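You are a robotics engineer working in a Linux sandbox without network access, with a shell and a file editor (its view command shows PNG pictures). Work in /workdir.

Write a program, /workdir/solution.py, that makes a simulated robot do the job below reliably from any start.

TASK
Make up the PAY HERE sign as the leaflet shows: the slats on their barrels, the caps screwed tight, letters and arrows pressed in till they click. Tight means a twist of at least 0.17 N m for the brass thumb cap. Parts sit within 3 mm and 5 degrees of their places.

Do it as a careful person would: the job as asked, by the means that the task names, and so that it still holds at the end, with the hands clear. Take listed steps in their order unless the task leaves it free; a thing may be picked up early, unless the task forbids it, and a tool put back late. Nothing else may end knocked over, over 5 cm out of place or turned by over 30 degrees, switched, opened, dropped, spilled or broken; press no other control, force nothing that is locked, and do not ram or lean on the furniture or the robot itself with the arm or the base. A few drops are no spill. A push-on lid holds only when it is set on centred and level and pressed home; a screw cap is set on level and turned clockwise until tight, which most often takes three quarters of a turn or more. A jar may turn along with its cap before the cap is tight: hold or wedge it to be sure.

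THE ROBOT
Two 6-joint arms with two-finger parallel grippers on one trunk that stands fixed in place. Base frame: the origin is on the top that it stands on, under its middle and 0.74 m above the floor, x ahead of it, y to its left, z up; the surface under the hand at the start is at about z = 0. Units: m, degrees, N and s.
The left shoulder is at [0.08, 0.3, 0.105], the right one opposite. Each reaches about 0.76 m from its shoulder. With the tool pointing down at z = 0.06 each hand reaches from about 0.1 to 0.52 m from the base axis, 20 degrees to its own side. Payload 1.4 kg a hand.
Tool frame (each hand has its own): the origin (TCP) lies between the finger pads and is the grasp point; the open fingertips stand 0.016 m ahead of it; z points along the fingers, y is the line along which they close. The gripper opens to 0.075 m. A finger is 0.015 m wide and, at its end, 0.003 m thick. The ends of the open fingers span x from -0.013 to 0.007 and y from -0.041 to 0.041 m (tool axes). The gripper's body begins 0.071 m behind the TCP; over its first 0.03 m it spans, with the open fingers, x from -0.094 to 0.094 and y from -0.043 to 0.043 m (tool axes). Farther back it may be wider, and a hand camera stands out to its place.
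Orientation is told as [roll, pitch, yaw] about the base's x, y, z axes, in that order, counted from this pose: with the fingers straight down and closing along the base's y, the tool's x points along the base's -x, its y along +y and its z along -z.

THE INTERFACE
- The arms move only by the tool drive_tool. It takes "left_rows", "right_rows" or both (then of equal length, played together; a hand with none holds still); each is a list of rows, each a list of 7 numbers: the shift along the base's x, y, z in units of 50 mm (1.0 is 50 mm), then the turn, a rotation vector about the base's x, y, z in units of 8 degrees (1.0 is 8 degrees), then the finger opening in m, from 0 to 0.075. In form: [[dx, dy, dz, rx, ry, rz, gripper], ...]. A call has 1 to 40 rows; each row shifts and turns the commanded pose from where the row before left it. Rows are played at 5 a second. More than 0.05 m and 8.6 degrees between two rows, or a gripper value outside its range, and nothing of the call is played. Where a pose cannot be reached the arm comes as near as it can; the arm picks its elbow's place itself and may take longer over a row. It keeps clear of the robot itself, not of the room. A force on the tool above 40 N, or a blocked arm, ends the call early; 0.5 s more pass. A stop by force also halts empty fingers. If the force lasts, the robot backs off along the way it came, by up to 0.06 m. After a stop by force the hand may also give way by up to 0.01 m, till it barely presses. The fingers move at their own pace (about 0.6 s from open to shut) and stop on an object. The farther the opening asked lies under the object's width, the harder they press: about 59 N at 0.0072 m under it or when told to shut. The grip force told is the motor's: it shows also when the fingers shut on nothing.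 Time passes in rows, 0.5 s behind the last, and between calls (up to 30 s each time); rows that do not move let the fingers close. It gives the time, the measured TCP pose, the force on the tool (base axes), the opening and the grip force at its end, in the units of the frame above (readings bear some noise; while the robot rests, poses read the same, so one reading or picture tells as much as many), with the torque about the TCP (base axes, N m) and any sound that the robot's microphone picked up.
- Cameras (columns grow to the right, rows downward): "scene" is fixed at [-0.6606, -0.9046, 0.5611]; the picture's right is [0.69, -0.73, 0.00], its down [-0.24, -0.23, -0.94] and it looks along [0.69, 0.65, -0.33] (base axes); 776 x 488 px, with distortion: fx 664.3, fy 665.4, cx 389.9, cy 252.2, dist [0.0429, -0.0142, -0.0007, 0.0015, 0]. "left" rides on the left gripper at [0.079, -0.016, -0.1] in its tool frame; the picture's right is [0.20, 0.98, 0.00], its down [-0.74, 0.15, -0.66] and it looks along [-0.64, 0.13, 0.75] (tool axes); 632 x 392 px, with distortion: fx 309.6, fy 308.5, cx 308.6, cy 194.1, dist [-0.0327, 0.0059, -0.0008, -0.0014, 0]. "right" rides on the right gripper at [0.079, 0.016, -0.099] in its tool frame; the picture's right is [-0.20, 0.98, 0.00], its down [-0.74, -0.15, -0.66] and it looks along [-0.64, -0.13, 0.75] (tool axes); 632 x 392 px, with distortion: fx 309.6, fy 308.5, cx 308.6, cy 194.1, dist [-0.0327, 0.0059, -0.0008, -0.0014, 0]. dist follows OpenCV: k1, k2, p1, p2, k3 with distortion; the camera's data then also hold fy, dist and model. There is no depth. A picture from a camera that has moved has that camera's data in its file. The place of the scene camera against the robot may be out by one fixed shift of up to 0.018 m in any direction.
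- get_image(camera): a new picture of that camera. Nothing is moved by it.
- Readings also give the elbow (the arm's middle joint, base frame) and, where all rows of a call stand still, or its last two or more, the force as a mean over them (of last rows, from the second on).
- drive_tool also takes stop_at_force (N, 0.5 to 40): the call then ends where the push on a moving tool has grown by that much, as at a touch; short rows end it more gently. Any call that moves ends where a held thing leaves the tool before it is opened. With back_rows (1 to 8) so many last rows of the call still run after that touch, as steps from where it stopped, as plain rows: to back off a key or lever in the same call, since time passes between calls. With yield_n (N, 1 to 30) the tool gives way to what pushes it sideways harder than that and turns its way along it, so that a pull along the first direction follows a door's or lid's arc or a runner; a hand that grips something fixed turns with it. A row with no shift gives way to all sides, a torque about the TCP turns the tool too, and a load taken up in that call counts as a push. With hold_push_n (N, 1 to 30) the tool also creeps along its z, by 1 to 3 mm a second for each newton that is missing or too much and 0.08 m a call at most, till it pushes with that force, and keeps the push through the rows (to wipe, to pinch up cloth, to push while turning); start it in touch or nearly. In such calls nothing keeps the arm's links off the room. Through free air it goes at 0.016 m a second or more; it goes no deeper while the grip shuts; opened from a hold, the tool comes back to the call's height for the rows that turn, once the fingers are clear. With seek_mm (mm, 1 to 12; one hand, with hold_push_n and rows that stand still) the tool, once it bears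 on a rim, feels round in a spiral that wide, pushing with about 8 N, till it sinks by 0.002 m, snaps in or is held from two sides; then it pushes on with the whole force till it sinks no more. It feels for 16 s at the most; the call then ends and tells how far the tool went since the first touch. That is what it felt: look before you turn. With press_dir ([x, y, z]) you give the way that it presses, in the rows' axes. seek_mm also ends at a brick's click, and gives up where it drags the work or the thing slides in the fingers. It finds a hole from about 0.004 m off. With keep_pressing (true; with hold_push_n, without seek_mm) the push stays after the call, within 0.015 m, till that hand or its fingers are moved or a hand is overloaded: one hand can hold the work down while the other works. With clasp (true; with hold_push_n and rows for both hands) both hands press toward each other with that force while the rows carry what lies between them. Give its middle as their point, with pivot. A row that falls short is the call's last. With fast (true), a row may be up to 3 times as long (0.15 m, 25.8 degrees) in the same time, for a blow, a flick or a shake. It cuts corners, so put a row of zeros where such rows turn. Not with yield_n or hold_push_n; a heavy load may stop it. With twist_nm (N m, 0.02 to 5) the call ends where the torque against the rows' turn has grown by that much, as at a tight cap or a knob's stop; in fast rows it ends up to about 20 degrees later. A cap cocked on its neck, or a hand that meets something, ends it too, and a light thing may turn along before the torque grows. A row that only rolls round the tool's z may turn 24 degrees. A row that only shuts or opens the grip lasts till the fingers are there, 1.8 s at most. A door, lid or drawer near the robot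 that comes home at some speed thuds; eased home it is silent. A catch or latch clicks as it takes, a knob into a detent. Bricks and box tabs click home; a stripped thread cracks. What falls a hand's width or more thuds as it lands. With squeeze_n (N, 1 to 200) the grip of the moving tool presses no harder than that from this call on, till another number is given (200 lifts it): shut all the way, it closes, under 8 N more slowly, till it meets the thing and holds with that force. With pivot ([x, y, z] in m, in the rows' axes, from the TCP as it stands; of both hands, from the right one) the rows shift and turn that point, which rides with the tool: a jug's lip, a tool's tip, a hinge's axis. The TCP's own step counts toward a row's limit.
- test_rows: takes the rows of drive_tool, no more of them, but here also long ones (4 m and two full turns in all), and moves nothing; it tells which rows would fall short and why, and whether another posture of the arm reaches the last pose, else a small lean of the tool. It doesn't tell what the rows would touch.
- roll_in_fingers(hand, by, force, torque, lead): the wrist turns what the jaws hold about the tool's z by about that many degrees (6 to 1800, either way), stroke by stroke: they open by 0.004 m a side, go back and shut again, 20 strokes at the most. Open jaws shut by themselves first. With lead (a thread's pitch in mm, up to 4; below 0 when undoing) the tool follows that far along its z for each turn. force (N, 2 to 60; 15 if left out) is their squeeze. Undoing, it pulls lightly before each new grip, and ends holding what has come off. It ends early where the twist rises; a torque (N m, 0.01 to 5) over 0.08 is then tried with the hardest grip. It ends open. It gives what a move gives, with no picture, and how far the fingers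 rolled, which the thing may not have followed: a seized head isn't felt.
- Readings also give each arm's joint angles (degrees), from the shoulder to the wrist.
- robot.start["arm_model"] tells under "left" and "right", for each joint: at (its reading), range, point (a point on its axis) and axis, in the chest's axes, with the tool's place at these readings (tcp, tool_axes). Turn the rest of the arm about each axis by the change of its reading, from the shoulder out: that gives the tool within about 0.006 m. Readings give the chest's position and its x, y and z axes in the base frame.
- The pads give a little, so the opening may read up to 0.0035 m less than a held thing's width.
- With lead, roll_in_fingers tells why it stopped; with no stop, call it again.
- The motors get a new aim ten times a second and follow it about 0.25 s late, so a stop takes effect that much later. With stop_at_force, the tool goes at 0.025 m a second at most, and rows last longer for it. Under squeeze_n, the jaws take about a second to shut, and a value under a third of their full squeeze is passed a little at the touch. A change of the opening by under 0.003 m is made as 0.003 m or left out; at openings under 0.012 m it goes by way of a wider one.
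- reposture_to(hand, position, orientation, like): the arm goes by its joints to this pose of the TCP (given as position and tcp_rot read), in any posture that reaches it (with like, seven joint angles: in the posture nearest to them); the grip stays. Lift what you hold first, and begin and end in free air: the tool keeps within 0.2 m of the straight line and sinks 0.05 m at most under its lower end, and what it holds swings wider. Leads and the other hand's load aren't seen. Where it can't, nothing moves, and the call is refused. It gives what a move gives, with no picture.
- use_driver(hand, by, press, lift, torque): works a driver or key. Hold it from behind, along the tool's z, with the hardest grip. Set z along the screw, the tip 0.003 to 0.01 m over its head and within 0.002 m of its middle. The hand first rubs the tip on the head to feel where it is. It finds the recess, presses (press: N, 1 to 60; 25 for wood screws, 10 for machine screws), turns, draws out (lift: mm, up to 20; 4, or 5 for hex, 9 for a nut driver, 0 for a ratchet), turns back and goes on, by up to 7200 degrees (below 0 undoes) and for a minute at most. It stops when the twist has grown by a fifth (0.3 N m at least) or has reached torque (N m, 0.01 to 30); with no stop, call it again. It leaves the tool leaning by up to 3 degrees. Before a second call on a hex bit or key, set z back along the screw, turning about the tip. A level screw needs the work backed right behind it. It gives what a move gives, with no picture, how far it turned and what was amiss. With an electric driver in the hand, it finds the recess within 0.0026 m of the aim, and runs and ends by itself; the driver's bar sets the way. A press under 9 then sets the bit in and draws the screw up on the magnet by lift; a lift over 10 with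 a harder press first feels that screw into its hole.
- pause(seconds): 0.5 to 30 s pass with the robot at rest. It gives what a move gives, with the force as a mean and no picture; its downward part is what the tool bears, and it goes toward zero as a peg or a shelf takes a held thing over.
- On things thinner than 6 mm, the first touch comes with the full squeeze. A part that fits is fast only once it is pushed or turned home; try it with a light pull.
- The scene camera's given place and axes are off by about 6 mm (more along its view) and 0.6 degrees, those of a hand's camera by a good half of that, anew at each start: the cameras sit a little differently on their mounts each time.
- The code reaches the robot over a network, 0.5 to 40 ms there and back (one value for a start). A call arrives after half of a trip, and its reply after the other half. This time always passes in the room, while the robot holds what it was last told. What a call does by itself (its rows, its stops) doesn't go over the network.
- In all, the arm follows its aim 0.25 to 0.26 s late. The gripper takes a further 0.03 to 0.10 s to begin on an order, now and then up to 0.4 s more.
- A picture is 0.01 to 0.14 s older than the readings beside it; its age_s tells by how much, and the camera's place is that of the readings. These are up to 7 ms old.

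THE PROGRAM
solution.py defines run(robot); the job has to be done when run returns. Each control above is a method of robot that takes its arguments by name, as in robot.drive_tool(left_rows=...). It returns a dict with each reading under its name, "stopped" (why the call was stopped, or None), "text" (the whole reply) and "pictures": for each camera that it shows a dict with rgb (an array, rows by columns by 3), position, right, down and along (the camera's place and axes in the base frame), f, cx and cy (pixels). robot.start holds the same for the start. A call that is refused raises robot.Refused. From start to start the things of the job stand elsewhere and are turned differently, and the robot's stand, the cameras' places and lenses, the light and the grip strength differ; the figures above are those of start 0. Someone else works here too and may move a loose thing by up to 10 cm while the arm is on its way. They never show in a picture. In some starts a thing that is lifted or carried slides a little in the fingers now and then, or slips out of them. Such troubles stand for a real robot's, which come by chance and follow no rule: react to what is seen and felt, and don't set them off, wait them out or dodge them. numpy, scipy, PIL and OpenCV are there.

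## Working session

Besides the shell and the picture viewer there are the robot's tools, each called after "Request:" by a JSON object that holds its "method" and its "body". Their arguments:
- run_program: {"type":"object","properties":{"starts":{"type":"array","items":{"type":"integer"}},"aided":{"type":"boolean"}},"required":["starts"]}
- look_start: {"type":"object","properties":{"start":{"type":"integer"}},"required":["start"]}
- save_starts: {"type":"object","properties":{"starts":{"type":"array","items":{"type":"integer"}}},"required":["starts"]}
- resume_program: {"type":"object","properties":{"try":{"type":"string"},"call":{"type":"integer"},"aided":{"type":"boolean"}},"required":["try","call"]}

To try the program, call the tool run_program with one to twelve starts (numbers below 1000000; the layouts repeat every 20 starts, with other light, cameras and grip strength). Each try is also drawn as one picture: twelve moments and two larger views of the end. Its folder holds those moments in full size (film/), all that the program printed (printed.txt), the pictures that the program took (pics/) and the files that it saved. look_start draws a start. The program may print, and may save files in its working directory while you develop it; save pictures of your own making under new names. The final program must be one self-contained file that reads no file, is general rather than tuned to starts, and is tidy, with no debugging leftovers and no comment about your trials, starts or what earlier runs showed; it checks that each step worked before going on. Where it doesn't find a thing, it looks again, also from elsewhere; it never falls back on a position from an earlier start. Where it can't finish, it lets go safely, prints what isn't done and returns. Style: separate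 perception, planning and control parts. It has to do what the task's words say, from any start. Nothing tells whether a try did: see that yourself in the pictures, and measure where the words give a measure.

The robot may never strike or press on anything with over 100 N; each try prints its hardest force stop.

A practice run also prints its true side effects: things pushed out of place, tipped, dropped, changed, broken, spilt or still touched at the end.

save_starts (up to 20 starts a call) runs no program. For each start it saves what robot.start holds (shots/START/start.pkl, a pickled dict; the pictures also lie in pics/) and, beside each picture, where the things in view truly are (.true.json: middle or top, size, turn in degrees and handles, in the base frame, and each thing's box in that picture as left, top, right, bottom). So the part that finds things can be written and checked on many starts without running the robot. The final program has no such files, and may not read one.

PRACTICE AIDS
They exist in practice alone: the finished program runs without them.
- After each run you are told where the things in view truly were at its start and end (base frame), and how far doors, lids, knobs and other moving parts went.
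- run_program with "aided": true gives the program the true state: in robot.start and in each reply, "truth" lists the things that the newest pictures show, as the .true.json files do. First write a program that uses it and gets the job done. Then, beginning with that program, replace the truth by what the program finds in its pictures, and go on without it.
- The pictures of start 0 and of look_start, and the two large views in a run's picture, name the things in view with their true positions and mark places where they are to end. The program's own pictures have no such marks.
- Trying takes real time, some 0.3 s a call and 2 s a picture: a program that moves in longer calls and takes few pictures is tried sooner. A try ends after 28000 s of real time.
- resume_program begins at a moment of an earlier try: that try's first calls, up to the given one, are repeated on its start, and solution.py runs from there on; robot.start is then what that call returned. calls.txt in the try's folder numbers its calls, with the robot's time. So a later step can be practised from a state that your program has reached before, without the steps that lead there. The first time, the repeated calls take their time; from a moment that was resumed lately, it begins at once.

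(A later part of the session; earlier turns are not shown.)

```bash
cd /workdir; cat src/60_planning.py
```

```text
# =====================================================================
# Planning: grasps, places to set a part down, and ways through the air
# =====================================================================

# Where a part can be pinched: x, y (mm), the direction away from the camera (degrees), width (mm), cost.
PINCHES = {
    "E": [(-1, 0, 0, 44, 0), (-1, 0, 180, 44, 0), (-1.5, 0, 90, 25.8, 0.5), (-1.5, 0, -90, 25.8, 0.5)],
    "H": [(0, 0, 90, 32.6, 0), (0, 0, -90, 32.6, 0), (11, 0, 0, 44, 0.5), (-11, 0, 180, 44, 0.5)],
    "P": [(-9, 0, 0, 44, 0), (-9, 0, 180, 44, 0), (0, 8, 90, 32, 0.7), (0, 8, -90, 32, 0.7)],
    "R": [(-10, 0, 0, 44, 0), (-10, 0, 180, 44, 0), (-0.7, 8.5, 90, 32.2, 0.7), (-0.7, 8.5, -90, 32.2, 0.7)],
    "A": [(6.5, 0, 0, 44, 0), (-6.5, 0, 180, 44, 0)],
    "Y": [(0, -12, -90, 10.3, 0.5), (6, 0, 0, 44, 0), (-6, 0, 180, 44, 0)],
    "arrow": [(0, 9, 90, 12.4, 0), (0, 0, 0, 44, 1), (0, 0, 180, 44, 1)],
    "barrel": [(0, 0, heading, 20, 0) for heading in range(0, 360, 15)],
    "cap": [(0, 0, heading, 25, 0) for heading in range(0, 360, 15)],
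    **{slat: [(0, 0, 0, 56, 0), (0, 0, 180, 56, 0)] for slat in SLATS},
}
# Pinches that are good enough to fetch a part, but not to fit it.
ROUGH_PINCHES = {
    "A": [(1.6 * s, -16.6, heading * s, 36.7, 1) for s in (-1, 1) for heading in (73, -107)],
    "Y": [(0, -17, 90, 10.3, 1)],
    "arrow": [(0, 15, -90, 12.4, 1)] + [(7 * s, -9.8, heading * s, 26.3, 1) for s in (-1, 1) for heading in (130, -50)],
    **{slat: [(x, 0, heading, 56, abs(x) / 12) for x in (-50, -25, 25, 50) for heading in (0, 180)] for slat in SLATS},
}
PINCH_DEPTH = {"barrel": 0.013, "cap": 0.0105}
LIFT = 0.022
REGRASP_COST = 9.0
STRAIGHTEST_ELBOW = 28 * DEG
PARKED = np.array([55, -5, 115, 75, 0, 0]) * DEG
SURVEY = np.array([(swing, 6, 99, 81, -40, -75) for swing in (65, 35, 5, -20, -45)] + [(-40, 0, 100, 78, 0, 0)]
                  + [(swing, 4, 101, 81, 40, 85) for swing in (-70, -45, -20, 5, 30, 58)]) * DEG
LOOKOUTS = np.array([(swing, *reach, sway, roll) for swing in range(-100, 101, 20)
                     for reach in ((-14, 114, 80), (4, 98, 80), (22, 78, 83), (40, 54, 85))
                     for sway in (-35, 0, 35) for roll in (-110, -55, 0, 55, 110)]) * DEG


def mirrored(hand, q):
    return q * (SIDE[hand], 1, 1, 1, SIDE[hand], SIDE[hand])


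@dataclass(eq=False)
class Grasp:
    offset: np.ndarray   # the tool in the part's axes
    width: float
    opening: float
    tilt: float          # about the line along which the fingers close
    cost: float
    square: bool         # whether the pads lie flat on the part from the first
    settled: np.ndarray  # the offset once the squeeze has turned the part flat to the pads


@dataclass(eq=False)
class Carry:
    """One trip of a part, to its slot or to a place from where it is easier to take."""
    cost: float
    hand: str
    grasp: Grasp
    goal: np.ndarray
    final: bool


def pinch_grasp(kind, pinch, tilt, lean=0, askew=0, square=True):
    """The grasp with the tool tilted in its fingers' plane, leaning across it and turned askew; None if too shallow."""
    x, y, heading, width, cost = pinch
    cost += abs(tilt) / 8 + (tilt / 20) ** 2 + abs(lean) / 5 + (lean / 12) ** 2 + abs(askew) / 8
    tilt, lean, askew, width = tilt * DEG, lean * DEG, askew * DEG, width * MM
    opening = min(MAX_OPENING, round(width + (0.012 if lean else 0.014) + 0.012 * abs(askew), 3))
    slope = width / 2 * abs(np.tan(lean))
    depth = min(PINCH_DEPTH.get(kind, 0.009) + slope, HEIGHT[kind] - 0.001 - (opening / 2 + 0.002) * abs(np.sin(lean)))
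    depth -= 0.005 * abs(np.sin(tilt))
    if depth + 0.004 * abs(np.sin(tilt)) - slope < 0.003:
        return None
    offset, settled = (pose(rz(heading * DEG + share * askew) @ rx(share * lean) @ ry(-tilt) @ DOWN, (x * MM, y * MM, -depth))
                       @ pose(None, (0, 0, -FINGERTIP)) for share in (1, 0))
    return Grasp(offset, width, opening, tilt, cost, square and not (lean or askew), settled)


@functools.lru_cache(maxsize=None)
def grasps(kind):
    return [pinch_grasp(kind, pinch, tilt) for pinch in PINCHES[kind] for tilt in (0, 10, 20, 30, 38, -12, -24)]


@functools.lru_cache(maxsize=None)
def rough_grasps(kind):
    pinches = [(pinch, True) for pinch in PINCHES[kind]] + [(pinch, False) for pinch in ROUGH_PINCHES.get(kind, ())]
    ways = list(itertools.product((0, 10, 20, 30, 38, -12, -24, -32, -39), (0,) if kind in SLATS else range(-35, 36, 7),
                                  (0, -14, 14) if kind in LETTERS else (0,)))
    wide = list(filter(None, (pinch_grasp(kind, pinch, *way, square) for pinch, square in pinches for way in ways)))
    return wide + [replace(grasp, opening=round(grasp.width + 0.006, 3), cost=grasp.cost + 3) for grasp in wide if grasp.square]


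def pokes(spot):
    """The ways to set a corner of the shut fingertips on this spot of a part's top."""
    options = []
    for heading, (tilt, cost) in itertools.product(range(0, 360, 15), ((9, 0), (18, 1), (-9, 1.5), (27, 3))):
        offset = (pose(rz(heading * DEG) @ ry(-tilt * DEG) @ DOWN, (*spot, 0))
                  @ pose(None, (-FINGER_CORNER * np.sign(tilt), 0, -FINGERTIP)))
        options.append(Grasp(offset, 0, 0, tilt * DEG, cost, True, offset))
    return options


@functools.lru_cache(maxsize=None)
def gripper_points(hand, opening):
    """Points on the outside of the gripper, its camera and the wrist, in the tool's axes."""
    edges = [FINGER_OUTER, FINGER_FRONT, np.vstack([FINGER_BACK, (-0.094, 0.01, -0.071)]),
             np.array([(-5.6, 2, 15.8), (-28, 6, -13), (-50, 18, -52)]) * MM]
    line = np.vstack([np.linspace(a, b, 5)[:-1] for edge in edges for a, b in zip(edge, edge[1:])])
    cube = np.array(list(itertools.product((-1, 0, 1), (-1, 0, 1), (-1, 1))))
    body = [(x, y, z) for x in (-0.094, -0.06, -0.025, 0.012) for y in (-0.05, -0.017, 0.017, 0.05) for z in (-0.071, -0.11)
            if z > -0.1 or abs(y) > 0.04]
    wrist = [(x, y, z) for x in (-0.085, -0.005) for y in (-0.04, 0.04) for z in (-0.16, -0.22)]
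    return np.vstack([finger_points(line, -1, opening), finger_points(line, 1, opening), body, wrist,
                      CAMERA_MOUNT[hand][:3, 3] + (0.006, 0, -0.006) + 0.02 * cube])


def skin(kind):
    """Points all over a part's underside."""
    outline = footprint(kind)
    if kind in SLATS:
        outline = np.array([(x, y) for x in np.linspace(-0.15, 0.15, 21) for y in (-0.028, 0, 0.028)])
    return at_height(np.vstack([outline, (0, 0)]), -HEIGHT[kind])


class Obstacles:
    """The bench's height map, grown by a few margins."""
    CORE, TIGHT, NEAR, WIDE = -0.002, 0.002, 0.006, 0.014

    def __init__(self, heights):
        self.grown = {margin: (cv2.dilate if margin > 0 else cv2.erode)(heights, disc(2 * abs(margin) / FINE.pace + 1.5))
                      for margin in (self.CORE, self.TIGHT, self.NEAR, self.WIDE)}

    def room(self, points, margin):
        """The least height of a cloud of points, or of each of many, over the grown map."""
        return np.min(points[..., 2] - FINE.value(self.grown[margin], points), axis=-1)

    def crowding(self, points):
        core, tight = (np.clip(-self.room(points, margin), 0, 0.02) for margin in (self.CORE, self.TIGHT))
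        return ((core > 0) * 35 + core * 2500 + (tight > 0) * 7 + tight * 300
                + (self.room(points, self.NEAR) < -0.001) * 2.0 + (self.room(points, self.WIDE) < -0.001) * 0.7)


class Planner:
    def __init__(self, world):
        self.world, self.estimator = world, world.estimator
        self.failures = []          # tool poses that did not work, with their hands
        self.detours = Counter()    # how often a kind of part was set down since one was last fitted

    def slack(self, hand, T):
        """How far the joints stay from their limits at these tool poses; negative if out of reach."""
        q, (low, high) = self.estimator.joints(hand, T), self.estimator.limits(hand)
        return np.minimum(np.minimum(q - low, high - q).min(axis=-1), (q[..., 2] - STRAIGHTEST_ELBOW) / 3)

    def visit_cost(self, hand, poses, options, obstacles, rise=LIFT):
        """For each of a part's poses and each grasp, the cost of bringing the tool there from above."""
        tools = poses[:, None] @ np.array([grasp.offset for grasp in options])
        slack = np.minimum(self.slack(hand, tools), self.slack(hand, raised(tools, rise)))
        cost = np.where(slack > 1.5 * DEG, 2 * np.exp(-slack / (5 * DEG)), np.inf)
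        openings = np.array([grasp.opening for grasp in options])
        for opening in np.unique(openings):
            chosen = np.isfinite(cost) & (openings == opening)
            if chosen.any():
                low = tools[chosen]
                room = np.minimum(*(body_room(hand, self.estimator.joints(hand, T), opening) for T in (low, raised(low, rise))))
                cost[chosen] += np.where(room > -0.004, 6 * np.exp(-np.maximum(room, -0.004) / 0.005), np.inf)
                cost[chosen] += obstacles.crowding(apply(low, gripper_points(hand, opening)))
        for failed in (T for other, T in self.failures if other == hand):
            alike = np.einsum("...ij,ij", tools[..., :3, :3], failed[:3, :3]) > 1 + 2 * np.cos(22 * DEG)
            cost += 5 * (alike & (norm(tools[..., :3, 3] - failed[:3, 3]) < 0.02))
        return cost

    def allows(self, hand, tools, opening, obstacles, margin=Obstacles.TIGHT, room=0.0, load=()):
        """Whether the tool can have these poses without meeting anything."""
        points = np.vstack([gripper_points(hand, opening), *load])
        return ((self.slack(hand, tools) > 1.5 * DEG) & (obstacles.room(apply(tools, points), margin) > room)
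                & (body_room(hand, self.estimator.joints(hand, tools), opening, load) > 0.003))

    def taking_cost(self, hand, poses, options, obstacles):
        return self.visit_cost(hand, poses, options, obstacles) + [grasp.cost for grasp in options]

    def fitting_cost(self, hand, slot, obstacles):
        """The poses in which a part fills its slot, and for each of them and each grasp the cost of fitting it."""
        turns = np.arange(0, 360, 15) if slot.kind in BRASS else (0, 180) if slot.kind == "H" else (0,)
        seats = self.world.place_of(slot) @ pose(rz(np.array(turns) * DEG))
        cost = self.visit_cost(hand, seats, grasps(slot.kind), obstacles, LEAD_IN[slot.kind] + 0.008)
        if slot.kind == "cap":   # leave room for a first stroke
            cost = cost + np.minimum(np.roll(cost, 7, axis=0), 3)
        tilts = np.abs([grasp.tilt for grasp in grasps(slot.kind)])
        return seats, cost + np.where(tilts > (0 if slot.kind == "cap" else 21 * DEG), np.inf, tilts / (4 * DEG))

    def resting_places(self, kind, obstacles):
        """The poses in which a part can be set down on a free, level top between the arms."""
        poses = []
        for x, y in itertools.product(np.arange(0.09, 0.47, 0.02), np.arange(-0.44, 0.45, 0.02)):
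            floor = self.world.floor(x, y)[0]
            if kind in SLATS or (floor == 0 and abs(y) < 0.3 or abs(floor - PLATE_SIZE[2]) < 0.002) and (
                    obstacles.room(at_height(circle(0.018 if kind in BRASS else 0.028, 12, (x, y)), floor),
                                   obstacles.NEAR) > -0.002
                    and obstacles.room(np.array([[x, y, floor]]), obstacles.WIDE) > -0.002):
                poses += [flat(x, y, floor + HEIGHT[kind], yaw * DEG) for yaw in range(0, 360, 15 if kind in SLATS else 30)]
        poses = np.array(poses).reshape(-1, 4, 4)
        if kind in SLATS:
            underside = apply(poses, skin(kind))
            level = np.abs(FINE.value(obstacles.grown[obstacles.TIGHT], underside) - underside[..., 2]) < 0.002
            poses = poses[(obstacles.room(underside, obstacles.NEAR) > -0.002) & level[:, 15:48].all(axis=1)]
        return poses

    def direct_carry(self, part, slot, obstacles):
        options, plans = grasps(part.kind), []
        for hand in HANDS:
            seats, cost = self.fitting_cost(hand, slot, obstacles)
            cost = cost + self.taking_cost(hand, part.pose[None], options, obstacles)
            seat, k = np.unravel_index(np.argmin(cost), cost.shape)
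            plans.append(Carry(cost[seat, k], hand, options[k], seats[seat], True))
        return min(plans, key=lambda plan: plan.cost)

    def onward_cost(self, part, places, slot, obstacles):
        """For each place, what it costs to take the part by way of it to its slot."""
        same = 12 if slot.kind in BRASS else 1   # a round part's turn makes no difference
        rested = places[::same] @ resting(slot.kind, 0, 0, 0, -HEIGHT[slot.kind])
        costs = [self.taking_cost(hand, rested, grasps(slot.kind), obstacles)
                 + self.fitting_cost(hand, slot, obstacles)[1].min(axis=0) for hand in HANDS]
        distance = norm(places[:, :2, 3] - self.world.place_of(slot)[:2, 3])
        return (np.minimum(np.repeat(np.min(costs, axis=(0, 2)), same), 30 + 50 * distance)
                + 2 * norm(places[:, :2, 3] - part.pose[:2, 3]))

    def staged_carry(self, part, slot, obstacles):
        """The best trip to a resting place on the way to the slot."""
        places = self.resting_places(part.kind, obstacles)
        plans = [Carry(np.inf, None, None, None, False)]
        if not len(places):
            return plans[0]
        onward = self.onward_cost(part, places, slot, obstacles) + REGRASP_COST * (1 + self.detours[part.kind] / 2)
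        for hand in HANDS:
            taking = self.taking_cost(hand, part.pose[None], rough_grasps(part.kind), obstacles)[0]
            best = [k for k in np.argsort(taking)[:10] if np.isfinite(taking[k])]
            if best:
                options = [rough_grasps(part.kind)[k] for k in best]
                settled = [replace(grasp, offset=grasp.settled) for grasp in options]
                cost = taking[best] + self.visit_cost(hand, places, settled, obstacles) + onward[:, None]
                place, k = np.unravel_index(np.argmin(cost), cost.shape)
                plans.append(Carry(cost[place, k], hand, options[k], places[place], False))
        return min(plans, key=lambda plan: plan.cost)

    def resting_place(self, hand, part, grasp, slot):
        """Where to set down a part that is held with this grasp."""
        obstacles = Obstacles(self.world.heights())
        places = self.resting_places(part.kind, obstacles)
        if not len(places):
            return part.pose
        cost = self.visit_cost(hand, places, [grasp], obstacles)[:, 0] + self.onward_cost(part, places, slot, obstacles)
        return places[np.argmin(cost)] if np.isfinite(cost.min()) else part.pose

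    def next_carry(self, slots):
        """The easiest trip of any part toward any of these slots, as part, slot and carry; None if there is none."""
        world, stock, plans = self.world, self.world.stock(), []
        begun = {world.slot_under(part): part for part in stock if world.slot_under(part) in slots}
        for part in stock:
            fitting = [slot for slot in slots if slot.kind == part.kind and (begun.get(slot) is part or not begun)]
            obstacles = Obstacles(world.heights(without=part)) if fitting else None
            for slot in fitting:
                carry = self.direct_carry(part, slot, obstacles)
                in_the_way = any(other is not part and gap(other.pose, carry.goal) < 0.03 for other in world.loose)
                plans.append((carry.cost + 2 * gap(part.pose, carry.goal) + 30 * in_the_way, part, slot, carry))
        if plans and not begun and min(plan[0] for plan in plans) > REGRASP_COST:
            for part, slot in {part: slot for _, part, slot, _ in plans}.items():
                carry = self.staged_carry(part, slot, Obstacles(world.heights(without=part)))
                plans.append((carry.cost, part, slot, carry))
        plans = [plan for plan in plans if np.isfinite(plan[0])]
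        return min(plans, key=lambda plan: plan[0])[1:] if plans else None

    def poke(self, slot, spot, hand_in_use, near):
        """The hand and its pose in the slot's axes for pressing on this spot; best like the pose near."""
        seat, obstacles, options = raised(self.world.place_of(slot), 0.004), Obstacles(self.world.heights()), pokes(spot)
        turns = norm(turn_vector(np.array([(seat @ option.offset)[:3, :3] @ near[:3, :3].T for option in options])))
        cost = np.array([self.taking_cost(hand, seat[None], options, obstacles)[0] + (turns / (20 * DEG) if hand == hand_in_use else 8)
                         for hand in HANDS])
        side, k = np.unravel_index(np.argmin(cost), cost.shape)
        return HANDS[side], options[k].offset

    def stroke(self, hand, seat, grasp):
        """The least and the greatest angle to which a cap can be turned from the pose seat with this grasp."""
        angles = np.arange(-250, 251, 5) * DEG
        free = self.allows(hand, seat @ pose(rz(angles)) @ grasp.offset, grasp.opening, Obstacles(self.world.heights()))
        return (np.max(angles[~free & (angles < 0)], initial=angles[0]) + 7 * DEG,
                np.min(angles[~free & (angles > 0)], initial=angles[-1]) - 7 * DEG)

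    def next_lookout(self, hand_in_use):
        """The hand and the joint readings from which most is to be found; None if all has been looked at."""
        obstacles, best = Obstacles(self.world.heights()), (1.5, None)
        for hand in HANDS:
            view = self.world.last_view[hand]
            tools, cover = self.estimator.tool(hand, LOOKOUTS, 0), view.cover(grow=15)
            free = self.allows(hand, tools, 0.03, obstacles, obstacles.WIDE, 0.05) & (tools[:, 1, 3] * SIDE[hand] > -0.1)
            for q, tool in zip(LOOKOUTS[free], tools[free]):
                gain = self.world.doubt @ clearness(view, tool @ view.mount, cover) * (1 if hand == hand_in_use else 0.7)
                best = max(best, (gain, (hand, q)), key=lambda choice: choice[0])
        return best[1]

    def reachable_above(self, hand, T, rise, opening, load):
        """A pose over T, drawn back toward the arm's base as far as the joints ask."""
        inward = (BASE[hand] - T[:3, 3]) * (1, 1, 0)
        inward /= norm(inward)
        poses = np.array([pose(turn(np.cross((0, 0, 1), inward) * lean) @ T[:3, :3], T[:3, 3] + rise * (inward * back + (0, 0, 1)))
                          for lean, back in itertools.product(np.arange(0, 31, 3) * DEG, (0, 0.3, 0.6, -0.4))])
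        free = self.allows(hand, poses, round(opening, 3), Obstacles(self.world.heights()), Obstacles.NEAR, 0.005, load)
        return poses[np.argmax(free)] if free.any() else raised(T, min(rise, LIFT))

    def route(self, hand, start, goal, opening, load=()):
        """Joint readings to pass through, so that the hand and the points of its load stay clear on the way."""
        obstacles = Obstacles(self.world.heights())
        points = np.vstack([gripper_points(hand, round(opening, 2)), *load])

        def drawn_in(q, share, swung, aside):
            return q + share * (np.r_[q[0] * (1 - swung) + aside * DEG, np.array([-8, 108, 80]) * DEG, q[4:]] - q)

        @functools.lru_cache(maxsize=None)
        def room(a, b):
            q = np.linspace(a, b, int(np.abs(np.subtract(a, b)).max() / (2 * DEG)) + 2)
            reached = apply(self.estimator.tool(hand, q, 0), points)
            return np.stack([obstacles.room(reached, obstacles.WIDE), obstacles.room(reached, obstacles.TIGHT),
                             body_room(hand, q, opening, load)], axis=-1)

        ends = [(share, 0, 0) for share in (0, 0.15, 0.3, 0.5, 0.75, 1)] + [(share, 0.6, 0) for share in (0.3, 0.6, 1)]
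        ends += [(share, 0, aside) for share in (0.55, 0.9) for aside in (-28, -14, 14, 28)]
        best = (-np.inf, [goal])
        for up, down in sorted(itertools.product(ends, ends), key=lambda pair: np.abs(pair).sum()):
            way = list(dict.fromkeys(map(tuple, (start, drawn_in(start, *up), drawn_in(goal, *down), goal))))
            if len(way) < 2:
                break
            rooms = np.concatenate([room(a, b) for a, b in zip(way, way[1:])])
            growth = np.array([0.003, 0.003, 0.001]) * (np.arange(len(rooms))[:, None] - 1)
            wanted = np.minimum((0.016, 0.016, 0.012), np.minimum(rooms[0] + growth, rooms[-1] + growth[::-1]))
            spare = np.sum(np.clip((rooms - wanted).min(axis=0), -0.05, 0) * (0.2, 1, 1))
            if spare > best[0] + 0.0005:
                best = (spare, [np.array(q) for q in way[1:]])
            if spare >= 0:
                break
        log('route', hand, 'spare', best[0] * 1000) if -1 < best[0] < 0 else None  #D
        return best[1]
```

```bash
cd /workdir; cat src/30_arm.py src/70_arms.py src/80_skills.py
```

```text
# =====================================================================
# The robot's model
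# =====================================================================

SIDE = {"left": 1, "right": -1}
HANDS = tuple(SIDE)
OTHER = {"left": "right", "right": "left"}
BASE = {hand: np.array([0.06, 0.3 * side, 0.105]) for hand, side in SIDE.items()}
SHOULDER_OUT, UPPER_ARM, FOREARM, WRIST_LINK, ELBOW_BEND = 0.02, 0.26403, 0.25225, 0.074, 13.76 * DEG
TOOL = pose(np.array([[0, 0, 1], [0, 1, 0], [-1, 0, 0]]), (0.1663, 0, -0.044))
JOINT_LOW = np.array([-145, -88, 12, -88, -88, -118]) * DEG
JOINT_HIGH = np.array([145, 118, 175, 88, 88, 118]) * DEG
MAX_OPENING = 0.075
FINGERTIP, FINGER_CORNER = 0.016, 0.0055   # along the tool's z and x
CAMERA_MOUNT = {
    hand: pose(Rotation.from_matrix(np.array([[0.2030 * s, 0.9792, 0], [-0.7387, 0.1531 * s, -0.6564],
                                              [-0.6427, 0.1333 * s, 0.7544]]).T).as_matrix(),
               (0.079, -0.0164 * s, -0.099))
    for hand, s in SIDE.items()}

# The edges of the finger on the +y side, from its tip up, with y counted from its pad.
FINGER_OUTER = np.array([(6.5, 2.0, 15.8), (7.4, 6.45, -13.0), (7.9, 22.4, -52.6), (7.9, 23.5, -66)]) * MM
FINGER_FRONT = np.array([(5.2, -0.3, 15.1), (4.4, 0.1, -5.6), (5.1, 3.3, -62.1)]) * MM
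FINGER_BACK = np.array([(-5.6, 0, 15.7), (-16.5, -0.2, 3.0), (-63.5, 2.7, -50.6)]) * MM


def joint_frames(hand, q):
    """The frames of the six joints and, last, the tool's; q may be an array of readings."""
    q = np.moveaxis(q, -1, 0)
    links = (pose(rz(q[0]), BASE[hand]), pose(ry(q[1] - np.pi / 2), (SHOULDER_OUT, 0, 0)),
             pose(ry(q[2] - ELBOW_BEND), (UPPER_ARM, 0, 0)), pose(ry(q[3] + ELBOW_BEND), (FOREARM, 0, 0)),
             pose(rz(q[4]), (WRIST_LINK, 0, 0)), pose(rx(q[5])), TOOL)
    return list(itertools.accumulate(links, np.matmul))


def forward(hand, q):
    return joint_frames(hand, q)[-1]


def inverse(hand, T, least_bend=0.0):
    """The joint angles for a tool pose or an array of them; for one that is too far, the elbow keeps its least bend."""
    flange = T @ inv(TOOL)
    x, y, z = np.moveaxis(flange[..., :3, 3] - BASE[hand], -1, 0)
    swing = np.arctan2(y, x)
    c, s = np.cos(swing)[..., None], np.sin(swing)[..., None]
    out, across = c * flange[..., 0, :3] + s * flange[..., 1, :3], c * flange[..., 1, :3] - s * flange[..., 0, :3]
    sway = np.arcsin(np.clip(across[..., 0], -1, 1))
    pitch = np.arctan2(-flange[..., 2, 0], out[..., 0])
    roll = np.arctan2(-across[..., 2], across[..., 1])
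    r, z = np.hypot(x, y) - SHOULDER_OUT - WRIST_LINK * np.cos(pitch), z + WRIST_LINK * np.sin(pitch)
    cosine = np.clip((r * r + z * z - UPPER_ARM ** 2 - FOREARM ** 2) / (2 * UPPER_ARM * FOREARM), -1, np.cos(least_bend))
    elbow = np.arccos(cosine)
    rise = np.arctan2(z, r) + np.arctan2(FOREARM * np.sin(elbow), UPPER_ARM + FOREARM * cosine)
    return np.stack([swing, np.pi / 2 - rise, elbow + ELBOW_BEND, pitch + rise - elbow - ELBOW_BEND, sway, roll], -1)


def body_room(hand, q, opening, load=()):
    """How much nearer the hand and the points of its load may come to the robot's own body."""
    frames = joint_frames(hand, q)
    y = opening / 2
    balls = np.array([(0, side * (y + 0.003), -0.002, 0) for side in (-1, 1)]
                     + [(-0.042, side * (y + 0.006), -0.03, 0) for side in (-1, 1)]
                     + [(x, side * 0.046, -0.065, 0) for x in (-0.088, -0.04, 0.007) for side in (-1, 0, 1)]
                     + [(0.075, -0.018 * SIDE[hand], -0.144, 0.019), (-0.044, 0, -0.166, 0.035)]
                     + [(*point, -0.004) for point in load])
    points = np.concatenate([apply(frames[-1], balls[:, :3]), frames[3][..., None, :3, 3]], axis=-2)
    shoulder, elbow = (frame[..., None, :3, 3] for frame in frames[1:3])
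    other = BASE[OTHER[hand]]
    room = [to_box(points, base * (1, 1, 0), (0.012, 0.087, 0.046)) - 0.033 for base in BASE.values()]
    room += [norm(points - shoulder - (0, 0, 0.021)) - 0.048, to_line(points, shoulder, elbow) - 0.055,
             to_line(points, other, other + (0, 0, UPPER_ARM)) - 0.063,
             to_line(points, (-0.003, 0, 0.05), (-0.217, 0, 0.55)) - 0.053, to_box(points, 0, (0.053, 0.053, 0.062))]
    return np.min(np.min(room, axis=0) - np.r_[balls[:, 3], 0.076], axis=-1)


def finger_points(points, side, opening):
    return (np.asarray(points) + (0, opening / 2, 0)) * (1, side, 1)


# =====================================================================
# Control: moving an arm
# =====================================================================

ROW_SHIFT, ROW_TURN = 0.05, 8 * DEG
STIFFNESS = 750.0   # N for each metre that the command lies beyond what the tool touches
OUT_OF_REACH = "out of reach"


class Setback(Exception):
    """A step did not work; the bench has to be looked at again."""


class Arm:
    """One arm. Poses given to it and told by it are true ones, as the estimator has them."""

    def __init__(self, robot, hand, estimator):
        self.robot, self.hand, self.estimator = robot, hand, estimator
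        self.lag, self.q = 0.0, None
        self.note(robot.start)
        self.origin = self.read   # what the tool would read if nothing held it back
        self.asked_opening = min(self.opening, MAX_OPENING)
        self.clicked = False

    def note(self, reply):
        roll, pitch, yaw = np.array(reply[f"{self.hand}_tcp_rot"]) * DEG
        self.read = pose(rz(yaw) @ ry(pitch) @ rx(roll) @ DOWN, reply[f"{self.hand}_position"])
        self.opening = reply[f"{self.hand}_width"]
        self.force = np.array(reply[f"{self.hand}_ft_force"])
        self.moment = np.array(reply[f"{self.hand}_moment"])
        self.follow(inverse(self.hand, self.read))
        return reply

    def follow(self, q):
        """Keeps track of the side of its play that the base joint is on."""
        if self.q is not None:
            self.lag = float(np.clip(self.lag + (q[0] - self.q[0]) / USUAL_PLAY, -1, 1))
        self.q = q

    @property
    def pose(self):
        return self.estimator.tool(self.hand, self.q, self.lag)

    def picture(self):
        view = View(self.hand, self.robot.get_image(camera=self.hand)["pictures"][self.hand], self.opening, self.lag)
        self.q = view.q
        return view

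    def drive(self, path, opening=None, hold=0, pushing=False, **options):
        """Plays a list of poses, given as they will read, and tells why it was stopped, if it was.

        The soft arm rests a little off its command. In free air the next move makes up for that; when it is
        pushing against something, it does not."""
        if opening is not None:
            self.asked_opening = float(np.clip(opening, 0, MAX_OPENING))
        rows, last = [], self.origin
        for T in path:
            shift, rotation = T[:3, 3] - last[:3, 3], turn_vector(T[:3, :3] @ last[:3, :3].T)
            count = int(max(norm(shift) / ROW_SHIFT, norm(rotation) / ROW_TURN) * 1.02) + 1
            rows += [[*map(float, np.r_[shift / ROW_SHIFT, rotation / ROW_TURN] / count), self.asked_opening]] * count
            last = T
        rows += [[0, 0, 0, 0, 0, 0, self.asked_opening]] * hold
        for first in range(0, len(rows), 40):
            reply = self.note(self.robot.drive_tool(**{f"{self.hand}_rows": rows[first:first + 40]}, **options))
            self.clicked |= "snap" in reply.get("heard", "")
            stopped = reply["stopped"] or (OUT_OF_REACH if OUT_OF_REACH in reply["text"] else None)
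            log('    SAID', said(reply)) if said(reply) else None  #D
            if stopped:
                break
        self.origin = last if pushing and not stopped else self.read
        if stopped and "left the tool" in stopped:
            raise Setback("the part slipped out of the fingers")
        return stopped

    def swing(self, *goals, opening=None, pace=0.04):
        """Goes through joint readings, each leg a straight line in the joints' space."""
        path, start = [], self.q
        for goal in goals:
            probes = [forward(self.hand, q) for q in np.linspace(start, goal, 9)]
            steps = np.array([difference(a, b) for a, b in zip(probes, probes[1:])])
            count = int(8 * max(norm(steps[:, :3]).max() / pace, norm(steps[:, 3:]).max() / ROW_TURN * 1.05)) + 1
            path += [forward(self.hand, q) for q in np.linspace(start, goal, count + 1)[1:]]
            start = goal
        return self.drive(path, opening, hold=1)

    def reading_for(self, T):
        """The pose that the tool will read when it truly has the pose T, as far as the joints allow."""
        q = self.estimator.joints(self.hand, T, self.lag)
        lag = np.clip(self.lag + (q[0] - self.q[0]) / (2 * USUAL_PLAY), -1, 1)
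        q = self.estimator.joints(self.hand, T, lag)
        return forward(self.hand, np.clip(q, *self.estimator.limits(self.hand)))

    def go(self, *goals, pace=0.015, opening=None, hold=1, **options):
        """Goes through these poses in straight lines, by at most pace a row."""
        path, start = [], self.pose @ inv(self.read) @ self.origin
        for goal in goals:
            way = difference(start, goal)
            count = int(max(norm(way[:3]) / pace, norm(way[3:]) / (7 * DEG))) + 1
            path += [self.reading_for(blend(start, goal, k / count)) for k in range(1, count + 1)]
            start = goal
        return self.drive(path, opening, hold, **options)

    def settle(self, T, within=0.0008, tries=3):
        """Makes up for what the last move fell short of the pose T, unless something holds the tool back."""
        for _ in range(tries):
            before = self.pose
            miss = difference(before, T)
            if norm(miss[:3]) < within and norm(miss[3:]) < 1.0 * DEG or self.go(T):
                break
            stalled = norm(miss[:3]) > 0.003 and norm((self.pose - before)[:3, 3]) < 0.25 * norm(miss[:3])
            if stalled or norm(self.force) > 12:
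                log('    stalled', mm(difference(self.pose, T)), self.force)  #D
                self.origin = moved(self.read, 2 * (self.reading_for(T) - self.read)[:3, 3])
                break
        if norm((T - self.pose)[:3, 3]) > 0.0055:
            raise Setback("something is in the way")

    def press(self, force):
        """Creeps straight down till the tool pushes with this force."""
        self.drive([], hold=18, hold_push_n=force, press_dir=[0, 0, -1])
        self.origin = raised(self.read, -max(0.0, self.force[2]) / STIFFNESS)

    def ease(self):
        """Takes the joints off their stops."""
        low, high = self.estimator.limits(self.hand)
        log('    EASE', self.q / DEG)  #D
        self.drive([forward(self.hand, np.clip(self.q, low + 5 * DEG, high - 5 * DEG))], hold=1)

    def draw_up(self, height):
        """Goes straight up by this much, however hard the tool was pushing."""
        goal = raised(self.pose, height)
        for _ in range(4):
            if self.go(goal, pace=0.008) == OUT_OF_REACH:
                self.ease()
            if goal[2, 3] - self.pose[2, 3] < 0.5 * height or self.force[2] < -10:
                break

    def grip(self, opening):
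        self.drive([], opening, hold=1, pushing=self.origin is not self.read)


# =====================================================================
# Control: looking, travelling, taking and setting down
# =====================================================================

@dataclass(eq=False)
class Hold:
    """A part in the fingers, and the slot that it is meant for."""
    arm: Arm
    part: Part
    slot: Slot
    grasp: Grasp
    inside: np.ndarray   # the part in the tool's axes
    anchor: np.ndarray   # the same, as it was when it last came to rest between the pads
    threaded: bool = False

    @property
    def pose(self):
        return self.arm.pose @ self.inside

    @property
    def gripped(self):
        return self.arm.opening > min(0.6 * self.grasp.width, 0.015)

    def tool_for(self, T):
        return T @ inv(self.inside)


class Handler:
    """Moves one arm at a time, with the other one parked."""

    def __init__(self, robot):
        self.world = World()
        self.planner = Planner(self.world)
        self.arms = {hand: Arm(robot, hand, self.world.estimator) for hand in HANDS}
        self.arm, self.hold = self.arms["left"], None
        self.attempt = None   # the tool pose that is being tried

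    # ----- travelling

    def use(self, hand):
        if hand != self.arm.hand:
            self.park()
            self.arm = self.arms[hand]
        return self.arm

    def park(self):
        if norm(self.arm.q - mirrored(self.arm.hand, PARKED)) > 5 * DEG:
            self.travel(mirrored(self.arm.hand, PARKED))

    @property
    def load(self):
        """Points on what the fingers hold, in the tool's axes."""
        return apply(self.hold.inside, skin(self.hold.part.kind)) if self.hold else ()

    def travel(self, goal, opening=None):
        """Goes through free air to a pose or to joint readings."""
        arm = self.arm
        q = goal if goal.ndim == 1 else inverse(arm.hand, arm.reading_for(goal))
        for _ in range(2):
            way = self.planner.route(arm.hand, arm.q, q, max(arm.opening, opening or 0), self.load)
            stopped = arm.swing(*way, opening=opening)
            if not stopped or np.abs(arm.q - q).max() < 6 * DEG:
                return
            if stopped != OUT_OF_REACH:
                break
            arm.ease()
        raise Setback("the way was blocked")

    def above(self, T, height, opening=None):
        return self.planner.reachable_above(self.arm.hand, T, height, opening or self.arm.opening, self.load)

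    def rise(self, height):
        """Draws the hand straight up at first, as far as the arm allows, and then clear."""
        arm = self.arm
        straight = max([0.005] + [z for z in (0.01, 0.015) if self.planner.slack(arm.hand, raised(arm.pose, z)) > 0])
        arm.draw_up(straight)
        arm.go(self.above(raised(arm.pose, -straight), height), pace=0.012)

    # ----- looking

    def look(self):
        view = self.arm.picture()
        self.world.take_in(view, [apply(self.hold.inside, corners(self.hold.part.kind))] if self.hold else [])
        return view

    def survey(self):
        views = []
        for hand, arm in self.arms.items():
            arm.swing(mirrored(hand, PARKED), opening=0)
        for hand, arm in self.arms.items():
            for q in SURVEY:
                arm.swing(mirrored(hand, q))
                views.append(arm.picture())
            arm.swing(mirrored(hand, PARKED))
        self.world.set_out(views)

    def search(self):
        """Looks from one place after another while something is missing and may yet be found."""
        world, views = self.world, []
        while world.missing() and (lookout := self.planner.next_lookout(self.arm.hand)):
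            log('SEARCH', world.missing(), lookout[0], lookout[1] / DEG, 'doubt', world.doubt.sum())  #D
            self.use(lookout[0])
            self.travel(lookout[1])
            if self.arm.opening > 0.015:
                self.arm.grip(0.012)
            views.append(self.look())
            for slat in world.astray & set(SLATS):
                world.find_slat(views[-1], slat)
            if "plate" in world.astray:
                world.find_plate(views)
            world.spot_parts(views[-1])

    def relocate(self, part):
        if not self.world.find_again(self.look(), part):
            raise Setback(f"the {part.kind} is not where it was")

    def feel(self):
        """Measures how the part sits in the fingers, and where the hand is."""
        hold = self.hold
        view = self.look()
        found = hold.gripped and in_fingers(view, hold.part.kind, hold.inside, hold.anchor, hold.grasp.square)
        if not found:
            raise Setback(f"the {hold.part.kind} does not sit in the fingers as it should")
        log('  feel', hold.part.kind, mm(difference(PAD_MIDDLE, found[0] @ inv(hold.inside) @ PAD_MIDDLE)), 'SLID' if found[1] else '', 'w', self.arm.opening * 1000)  #D
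        log_fit(view, hold.part.kind, inv(view.mount) @ found[0])  #D
        hold.inside, slid = found
        if slid:
            hold.anchor = hold.inside

    # ----- taking and setting down

    def pinch(self, part, slot, grasp):
        """Comes down round a part and shuts the fingers on it."""
        arm, self.attempt = self.arm, part.pose @ grasp.offset
        self.travel(self.above(self.attempt, 0.05, grasp.opening), grasp.opening)
        self.relocate(part)
        arm.go(raised(part.pose @ grasp.offset, 0.019))
        self.relocate(part)
        goal = part.pose @ grasp.offset
        arm.settle(raised(goal, 0.016))
        arm.go(goal, pace=0.006)
        arm.settle(goal)
        log('  at grasp', mm(difference(goal, arm.pose)), 'F', arm.force)  #D
        miss = difference(arm.pose, goal)[:3]
        if norm(miss[:2]) > 0.004 or abs(miss[2]) > 0.005:
            raise Setback(f"the fingers did not get round the {part.kind}")
        arm.grip(0)
        log('  gripped', arm.opening * 1000, 'of', grasp.width * 1000, mm(difference(goal, arm.pose)), 'F', arm.force)  #D
        if not -0.005 < arm.opening - grasp.width < (0.003 if grasp.square else 0.01):
            raise Setback(f"the {part.kind} is not in the fingers")
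        inside = moved(inv(grasp.settled), miss * (1, 0, 1))
        self.world.remove(part)
        self.hold = Hold(arm, part, slot, grasp, inside, inside)

    def lift(self):
        self.arm.draw_up(LIFT)
        self.feel()

    def release(self, T):
        """Lets go of the part, which should then have the pose T, and draws the hand back."""
        hold, self.hold = self.hold, None
        hold.part.pose, hold.part.quality = T, 0.9
        self.world.add(hold.part)
        self.arm.grip(hold.grasp.opening)
        self.rise(0.045 if hold.part.kind == "barrel" else 0.035)

    def set_down(self):
        """Puts the part where it can best be taken for its slot."""
        arm, hold, kind = self.arm, self.hold, self.hold.part.kind
        place = self.planner.resting_place(arm.hand, hold.part, replace(hold.grasp, offset=inv(hold.inside)), hold.slot)
        log('  set down at', mm(place))  #D
        self.attempt = hold.tool_for(place)
        self.travel(hold.tool_for(raised(place, LIFT)))
        with contextlib.suppress(Setback):
            self.feel()
        if not hold.gripped:
            raise Setback(f"the {kind} slipped out of the fingers")
        arm.go(hold.tool_for(raised(place, 0.004)), pace=0.006)
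        arm.settle(hold.tool_for(raised(place, 0.004)), 0.0015)
        arm.go(hold.tool_for(raised(place, -0.003)), pace=0.003, pushing=True)
        log('  down', mm(difference(place, hold.pose)), 'F', arm.force)  #D
        self.release(self.world.rests(kind, *hold.pose[:2, 3], yaw_of(hold.pose))[0])
        self.relocate(hold.part)

    def recover(self):
        """Gets the hand empty and into free air after a setback."""
        hold = self.hold
        if self.attempt is not None and (not hold or hold.gripped):
            self.planner.failures.append((self.arm.hand, self.attempt))
        self.attempt = None
        if hold and not hold.gripped:
            self.world.mislay(hold.part, hold.pose[:3, 3])
            self.hold = None
        elif hold and hold.threaded:
            return self.release(hold.part.pose)
        if not self.hold and self.arm.asked_opening == 0:
            self.arm.grip(self.arm.opening + 0.012)
        self.rise(0.045)
        if self.hold:
            self.set_down()
```

```bash
cd /workdir; cat src/85_fitting.py src/90_job.py; cat build.py; cat dev/tail_log.py dev/tail_rec.py
```

```text
# =====================================================================
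# Control: fitting the parts
# =====================================================================

AIMS = np.vstack([(0, 0), (0, 0), circle(0.0015, 4), (0, 0), circle(0.0028, 6)])   # round the seat, try by try
TIGHT_TWIST = 0.17


class Fitter(Handler):
    def seat_in_view(self):
        """Looks at the part and the sign, from higher up if the sign is not where it was, and tells the part's seat."""
        hold, world = self.hold, self.world
        self.feel()
        if "plate" in world.astray:
            log('  ASTRAY')  #D
            self.rise(0.09)
            self.feel()
        if "plate" in world.astray:
            self.attempt = None
            raise Setback("the plate is not where it was")
        seat = world.place_of(hold.slot)
        if self.planner.slack(hold.arm.hand, hold.tool_for(raised(seat, np.array([0, LEAD_IN[hold.part.kind]])))).min() < -1 * DEG:
            raise Setback(f"the {hold.part.kind} cannot be fitted with this grip")
        return seat

    def approach(self):
        hold = self.hold
        self.travel(self.above(hold.tool_for(raised(self.world.place_of(hold.slot), LEAD_IN[hold.part.kind] + 0.006)), 0.02))

    def hover(self, aim, height):
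        """Brings the part over its seat, by what the camera shows."""
        arm, hold = self.arm, self.hold
        for _ in range(5):
            seat = self.seat_in_view() @ flat(*aim, 0)
            miss = difference(raised(seat, height), hold.pose)
            log('  hover', mm(miss))  #D
            if norm(miss[:2]) < 0.001 and abs(miss[2]) < 0.002 and norm(miss[3:]) < 1 * DEG:
                break
            if norm(miss[:2]) > 0.02:
                self.approach()
                continue
            arm.go(hold.tool_for(raised(seat, height + max(0.0, 0.4 * miss[2]))), hold.tool_for(raised(seat, height)), pace=0.008)
            arm.settle(hold.tool_for(raised(seat, height)), 0.0007, 2)
            if norm(miss[:2]) < 0.002 and abs(miss[2]) < 0.004 and norm(miss[3:]) < 1.5 * DEG:
                break
        return seat

    def height(self):
        """How high the part in the fingers stands over its seat."""
        hold = self.hold
        if hold.part.kind in SLATS:   # a slat that rests on one stud swings in the fingers
            self.feel()
        log('  height', mm(difference(self.world.place_of(hold.slot), hold.pose)), self.world.heights_in(hold.slot, hold.pose) * 1000, 'F', self.arm.force)  #D
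        return self.world.heights_in(hold.slot, hold.pose).max()

    def rub(self, middle, radius):
        """Rubs the part to and fro across a small star, turning it a little."""
        sway = (0.8 if self.hold.part.kind in SLATS else 2.5) * DEG
        star = [middle @ flat(radius * np.cos(a), radius * np.sin(a), 0, sway * np.sin(0.8 * a)) for a in np.arange(7) * 6 * np.pi / 7]
        self.arm.go(*map(self.hold.tool_for, star + [middle]), pace=0.004, pushing=True)

    def sink(self, seat, command, wanted, radii):
        """Pushes the part toward a height over its seat, and rubs it about till it is as low as wanted; tells how low it got."""
        hold = self.hold
        self.arm.go(hold.tool_for(raised(seat, command)), pace=0.0035, hold=2, pushing=True)
        middle = moved(raised(seat, command), np.clip((seat - hold.pose)[:3, 3], -0.003, 0.003) * (1, 1, 0))
        for radius in radii:
            if (height := self.height()) < wanted:
                return height
            self.rub(middle, radius)
        return self.height()

    def engage(self):
        """Gets the part onto its studs, or its pegs into their holes."""
        kind = self.hold.part.kind
        lead = LEAD_IN[kind]
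        clear, push, sunk = (0.005, 0.008, 0.0032) if kind in SLATS else (0.003, 0.0075, 0.002) if kind == "cap" else (0.003, 0.006, 0.0032)
        self.approach()
        for aim in AIMS:
            height = self.sink(self.hover(aim, lead + clear), lead - push, lead - sunk, (0.0025, 0.004, 0.0055))
            if height < lead - sunk and not (kind == "cap" and height < 0.0018):   # a cap that sinks so far is beside its stud
                return
            self.arm.draw_up(lead + 0.006 - height)
        raise Setback(f"the {kind} does not go into its place")

    def lower(self):
        """Slides a part down its studs or into its holes, and lets go of it."""
        arm, hold = self.arm, self.hold
        for radius in (0.002, 0.0035, 0.005, 0):
            seat = self.world.place_of(hold.slot)
            arm.go(hold.tool_for(raised(seat, -0.0035)), pace=0.004, hold=2, pushing=True)
            if (height := self.height()) < 0.003 or not radius:
                break
            light = raised(seat, height - 0.005)
            arm.go(hold.tool_for(light), pace=0.004, pushing=True)
            self.rub(light, radius)
        self.release(self.world.place_of(hold.slot))

    def poke(self, slot, spot, force):
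        """Presses on a spot of a letter with the shut fingertips."""
        world = self.world
        hand, offset = self.planner.poke(slot, spot, self.arm.hand, self.arm.pose)
        arm, planned = self.use(hand), world.place_of(slot) @ offset
        self.travel(self.above(planned, 0.024, 0.001), opening=0)
        self.look()
        tool = world.place_of(slot) @ offset
        if "plate" in world.astray or gap(planned, tool) > 0.015:
            raise Setback("the plate is not where it was")
        arm.go(raised(tool, 0.006), pace=0.008)
        arm.settle(raised(tool, 0.006))
        arm.press(force)
        log('  pressed', hand, force, 'tilt', tilt_of(tool @ pose(DOWN)) / DEG, (arm.pose - tool)[:3, 3] * 1000, 'F', arm.force, arm.clicked)  #D
        self.rise(0.03)

    def press_home(self, part, slot):
        """Presses a letter till it clicks: in its middle, and if need be over each peg."""
        pegs = PEGS[slot.kind]
        middle = pegs.mean(axis=0)
        presses = [(0.6 * middle, 20), (0.6 * middle, 30)] + [(0.75 * peg + 0.25 * middle, 25) for peg in pegs]
        while not any(arm.clicked for arm in self.arms.values()):
            if not presses:
                raise Setback(f"the {part.kind} did not click in")
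            self.poke(slot, *presses.pop(0))
        self.world.fill(slot, part)

    def turn_cap(self, start, end, height, **options):
        """Turns the hand about the cap's stud, from one angle to another."""
        hold = self.hold
        seat = raised(self.world.place_of(hold.slot), height)
        angles = np.linspace(start, end, int(abs(end - start) / (6.5 * DEG)) + 2)[1:]
        return self.arm.go(*(hold.tool_for(seat @ pose(rz(angle))) for angle in angles), **options)

    def cap_angle(self, least, most):
        middle = (least + most) / 2
        return middle + wrap(yaw_of(inv(self.world.place_of(self.hold.slot)) @ self.hold.pose) - middle)

    def tighten(self, angle, least, idle):
        """Turns on in small steps till the twist is well over what is asked; idle is what a loose cap reads."""
        twists = []
        while len(twists) < 8 and angle > least - 4 * DEG:
            self.turn_cap(angle, angle - 4 * DEG, -0.004, hold=2, pushing=True)
            angle -= 4 * DEG
            twists.append(self.arm.moment[2] - idle)
            log('    twist', angle / DEG, self.cap_angle(angle, angle) / DEG, self.arm.moment * 100, 'F', self.arm.force)  #D
            if len(twists) > 1 and min(twists[-2:]) > TIGHT_TWIST + 0.1:
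                return True
        return len(twists) == 8 and np.median(twists[-4:]) > TIGHT_TWIST + 0.04

    def regrip(self, start, end, height):
        """Lets go of the cap, turns the hand back and takes the cap again."""
        arm, hold = self.arm, self.hold
        arm.grip(hold.grasp.opening)
        hold.inside = hold.anchor = inv(hold.grasp.offset)
        self.turn_cap(start, end, height + 0.001)
        self.look()
        arm.settle(hold.tool_for(raised(self.world.place_of(hold.slot), height) @ pose(rz(end))), 0.001)
        arm.grip(0)
        if not hold.gripped:
            raise Setback("the cap is not in the fingers")

    def screw(self):
        """Screws a cap down stroke by stroke, and tightens it. Its height is kept by counting the turns."""
        arm, hold, world = self.arm, self.hold, self.world
        least, most = self.planner.stroke(arm.hand, world.place_of(hold.slot), hold.grasp)
        height, idle = world.heights_in(hold.slot, hold.part.pose)[0] if hold.threaded else THREAD_LENGTH, [0.0]
        log('  stroke', least / DEG, most / DEG)  #D
        for _ in range(int(2200 * DEG / (most - least)) + 3):
            start = self.cap_angle(least, most)
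            stopped = self.turn_cap(start, least, height - 0.0025, hold=2, pushing=True, twist_nm=0.2)
            angle = self.cap_angle(least, most)
            height = max(0.0, height - THREAD_PITCH * (start - angle) / (2 * np.pi))
            log('  turned', (start - angle) / DEG, 'height', height * 1000, mm(difference(world.place_of(hold.slot), hold.pose))[:5], 'M', arm.moment * 100, 'F', arm.force)  #D
            if not hold.threaded and world.heights_in(hold.slot, hold.pose)[0] > THREAD_LENGTH + 0.0015:
                self.turn_cap(angle, most, LEAD_IN["cap"], pushing=True)
                raise Setback("the cap did not take the thread")
            hold.threaded, hold.part.pose = True, raised(world.place_of(hold.slot), height)
            if not stopped:
                idle.append(arm.moment[2])
            elif height < THREAD_LENGTH / 2 and self.tighten(angle, least, max(0.0, np.median(idle))):
                self.release(world.place_of(hold.slot))
                return world.fill(hold.slot, hold.part)
            self.regrip(self.cap_angle(least, most), most, height)
        raise Setback("the cap does not get tight")

    def mount(self, seat):
        """Fits the part in the fingers, so that it ends in the pose seat."""
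        world, part, slot = self.world, self.hold.part, self.hold.slot
        begun = world.slot_under(part) is slot
        if begun and part.kind in BRASS + ("H",):
            seat = seat @ pose(rz(yaw_of(inv(seat) @ self.hold.pose)))
        slot.offset = slot.offset @ pose(rz(yaw_of(inv(world.place_of(slot)) @ seat)))
        self.hold.threaded = begun and part.kind == "cap"
        self.attempt = self.hold.tool_for(seat)
        for arm in self.arms.values():
            arm.clicked = False
        if not begun or part.kind in LETTERS:
            self.lift()
            self.engage()
        world.estimator.loosen(world.sign(), spread(0.7, 0, 0, 0.2))
        if part.kind == "cap":
            return self.screw()
        self.lower()
        if part.kind in LETTERS:
            return self.press_home(part, slot)
        self.relocate(part)


# =====================================================================
# The job
# =====================================================================

TRIPS_PER_STEP = 32


class SignMaker(Fitter):
    def note_seated(self, slots):
        """Barrels and slats need nothing more than to lie in their places."""
        world = self.world
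        for slot, part in itertools.product(slots, world.stock()):
            if (slot.kind == part.kind and slot.kind in SLATS + ("barrel",) and not slot.done
                    and world.sits_in(slot, part.pose) and world.heights_in(slot, part.pose).max() < 0.003):
                world.fill(slot, part)

    def carry_out(self, part, slot, carry):
        self.use(carry.hand)
        self.pinch(part, slot, carry.grasp)
        if carry.final:
            self.mount(carry.goal)
            del self.planner.detours[part.kind]
        else:
            self.planner.detours[part.kind] += 1
            with contextlib.suppress(Setback):
                self.lift()
            self.set_down()
        self.attempt = None

    def complete(self, slots):
        """Fills the slots of one step, and tells whether that worked."""
        troubled, looked_again = False, False
        for _ in range(TRIPS_PER_STEP):
            try:
                if troubled:
                    self.recover()
                    troubled = False
                self.search()
                if "plate" not in self.world.astray:
                    self.note_seated(slots)
                open_slots = [slot for slot in slots if not slot.done]
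                if not open_slots:
                    return True
                plan = "plate" not in self.world.astray and self.planner.next_carry(open_slots)
                if plan:
                    log('PLAN', plan[0].kind, mm(plan[0].pose)[:3], 'slot', self.world.slots.index(plan[1]), plan[2].hand, 'cost', plan[2].cost, 'final' if plan[2].final else 'STAGED', 'tilt', plan[2].grasp.tilt / DEG, 'w', plan[2].grasp.width * 1000, '' if plan[2].grasp.square else 'ROUGH')  #D
                    self.carry_out(*plan)
                elif looked_again:
                    break
                else:
                    self.world.doubt[:], looked_again = 1, True
            except Setback as setback:
                log('SETBACK', setback)  #D
                troubled = True
        return False

    def make_sign(self):
        self.survey()
        log('FOUND', [(p.kind, round(p.quality, 2)) for p in self.world.loose])  #D
        for slots in self.world.steps:
            checkpoint(self, str(self.world.steps.index(slots)))  #D
            if not self.complete(slots):
                break

    def withdraw(self):
        """Leaves both hands empty and clear of the work."""
        for action in [self.recover] * 2 * bool(self.hold) + [self.park]:
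            with contextlib.suppress(Setback):
                action()


def run(robot):
    robot = begin(robot)  #D
    maker = SignMaker(robot)
    maker.make_sign()
    maker.withdraw()
    undone = [slot.kind for slot in maker.world.slots if not slot.done]
    print("Not fitted: " + ", ".join(undone) if undone else "The sign is made up.")
    log('END', undone)  #D
import glob,sys,re
src=''.join(open(f).read() for f in sorted(glob.glob('/workdir/src/[0-9]*.py')))
open('/workdir/dev/sol.py','w').write(src+open('/workdir/dev/tail_rec.py').read()+open('/workdir/dev/tail_log.py').read())
if len(sys.argv)>1 and sys.argv[1]=='final':
    open('/workdir/solution.py','w').write(''.join(l for l in src.splitlines(True) if not l.rstrip().endswith('#D')).rstrip()+'\n')

np.set_printoptions(precision=1, suppress=True, linewidth=200)
_LOG = {'file': None, 'robot': None}
def said(r):
    keep=[l for l in r['text'].splitlines() if not l.startswith(('t:','left_','right_','chest','stops so','left joints','right joints','truth'))]
    return ' | '.join(keep)+(' STOP '+str(r['stopped']) if r['stopped'] else '')
def log(*a):
    r = _LOG['robot']
    print(f'c{getattr(r, "_count", 0)} t{getattr(r, "_t", 0):.0f}', *[f'{x:.2f}' if isinstance(x, float) else x for x in a], file=_LOG['file'], flush=True)
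def mm(T):
    if T is None: return None
    v = difference(np.eye(4), T) if np.ndim(T) == 2 else np.asarray(T)
    return np.r_[v[:3] * 1000, v[3:] / DEG]
def log_fit(view, kind, X):
    if _LOG.get('fits'):
        import pickle
        pickle.dump((getattr(_LOG['robot'], '_count', 0), kind, X), _LOG['fits']); _LOG['fits'].flush()
def begin(robot):
    robot = _Recorder(robot); _LOG.update(file=open('log.txt', 'w'), robot=robot, fits=open('fits.pkl', 'wb')); cv2.setNumThreads(1)
    return robot
def checkpoint(worker, name):
    log('STEP', name)

import pickle as _pickle
class _Recorder:
    def __init__(self, robot):
        self._robot, self.start, self.Refused = robot, robot.start, robot.Refused
        self._file = open('rec.pkl', 'wb'); self._count = 0; self._t = 0
        self._save('start', {}, robot.start)
    def _save(self, name, kwargs, reply):
        slim = dict(reply)
        slim['pictures'] = {c: {**{k: v for k, v in p.items() if k != 'rgb'},
                                'png': cv2.imencode('.png', np.ascontiguousarray(p['rgb']), [cv2.IMWRITE_PNG_COMPRESSION, 1])[1]}
                            for c, p in (reply.get('pictures') or {}).items()}
        _pickle.dump((name, kwargs, slim), self._file); self._file.flush()
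    def __getattr__(self, name):
        def call(**kwargs):
            reply = getattr(self._robot, name)(**kwargs)
            self._count += 1; self._t = reply.get('t', getattr(self, '_t', 0))
            self._save(name, kwargs, reply)
            return reply
        return call
```

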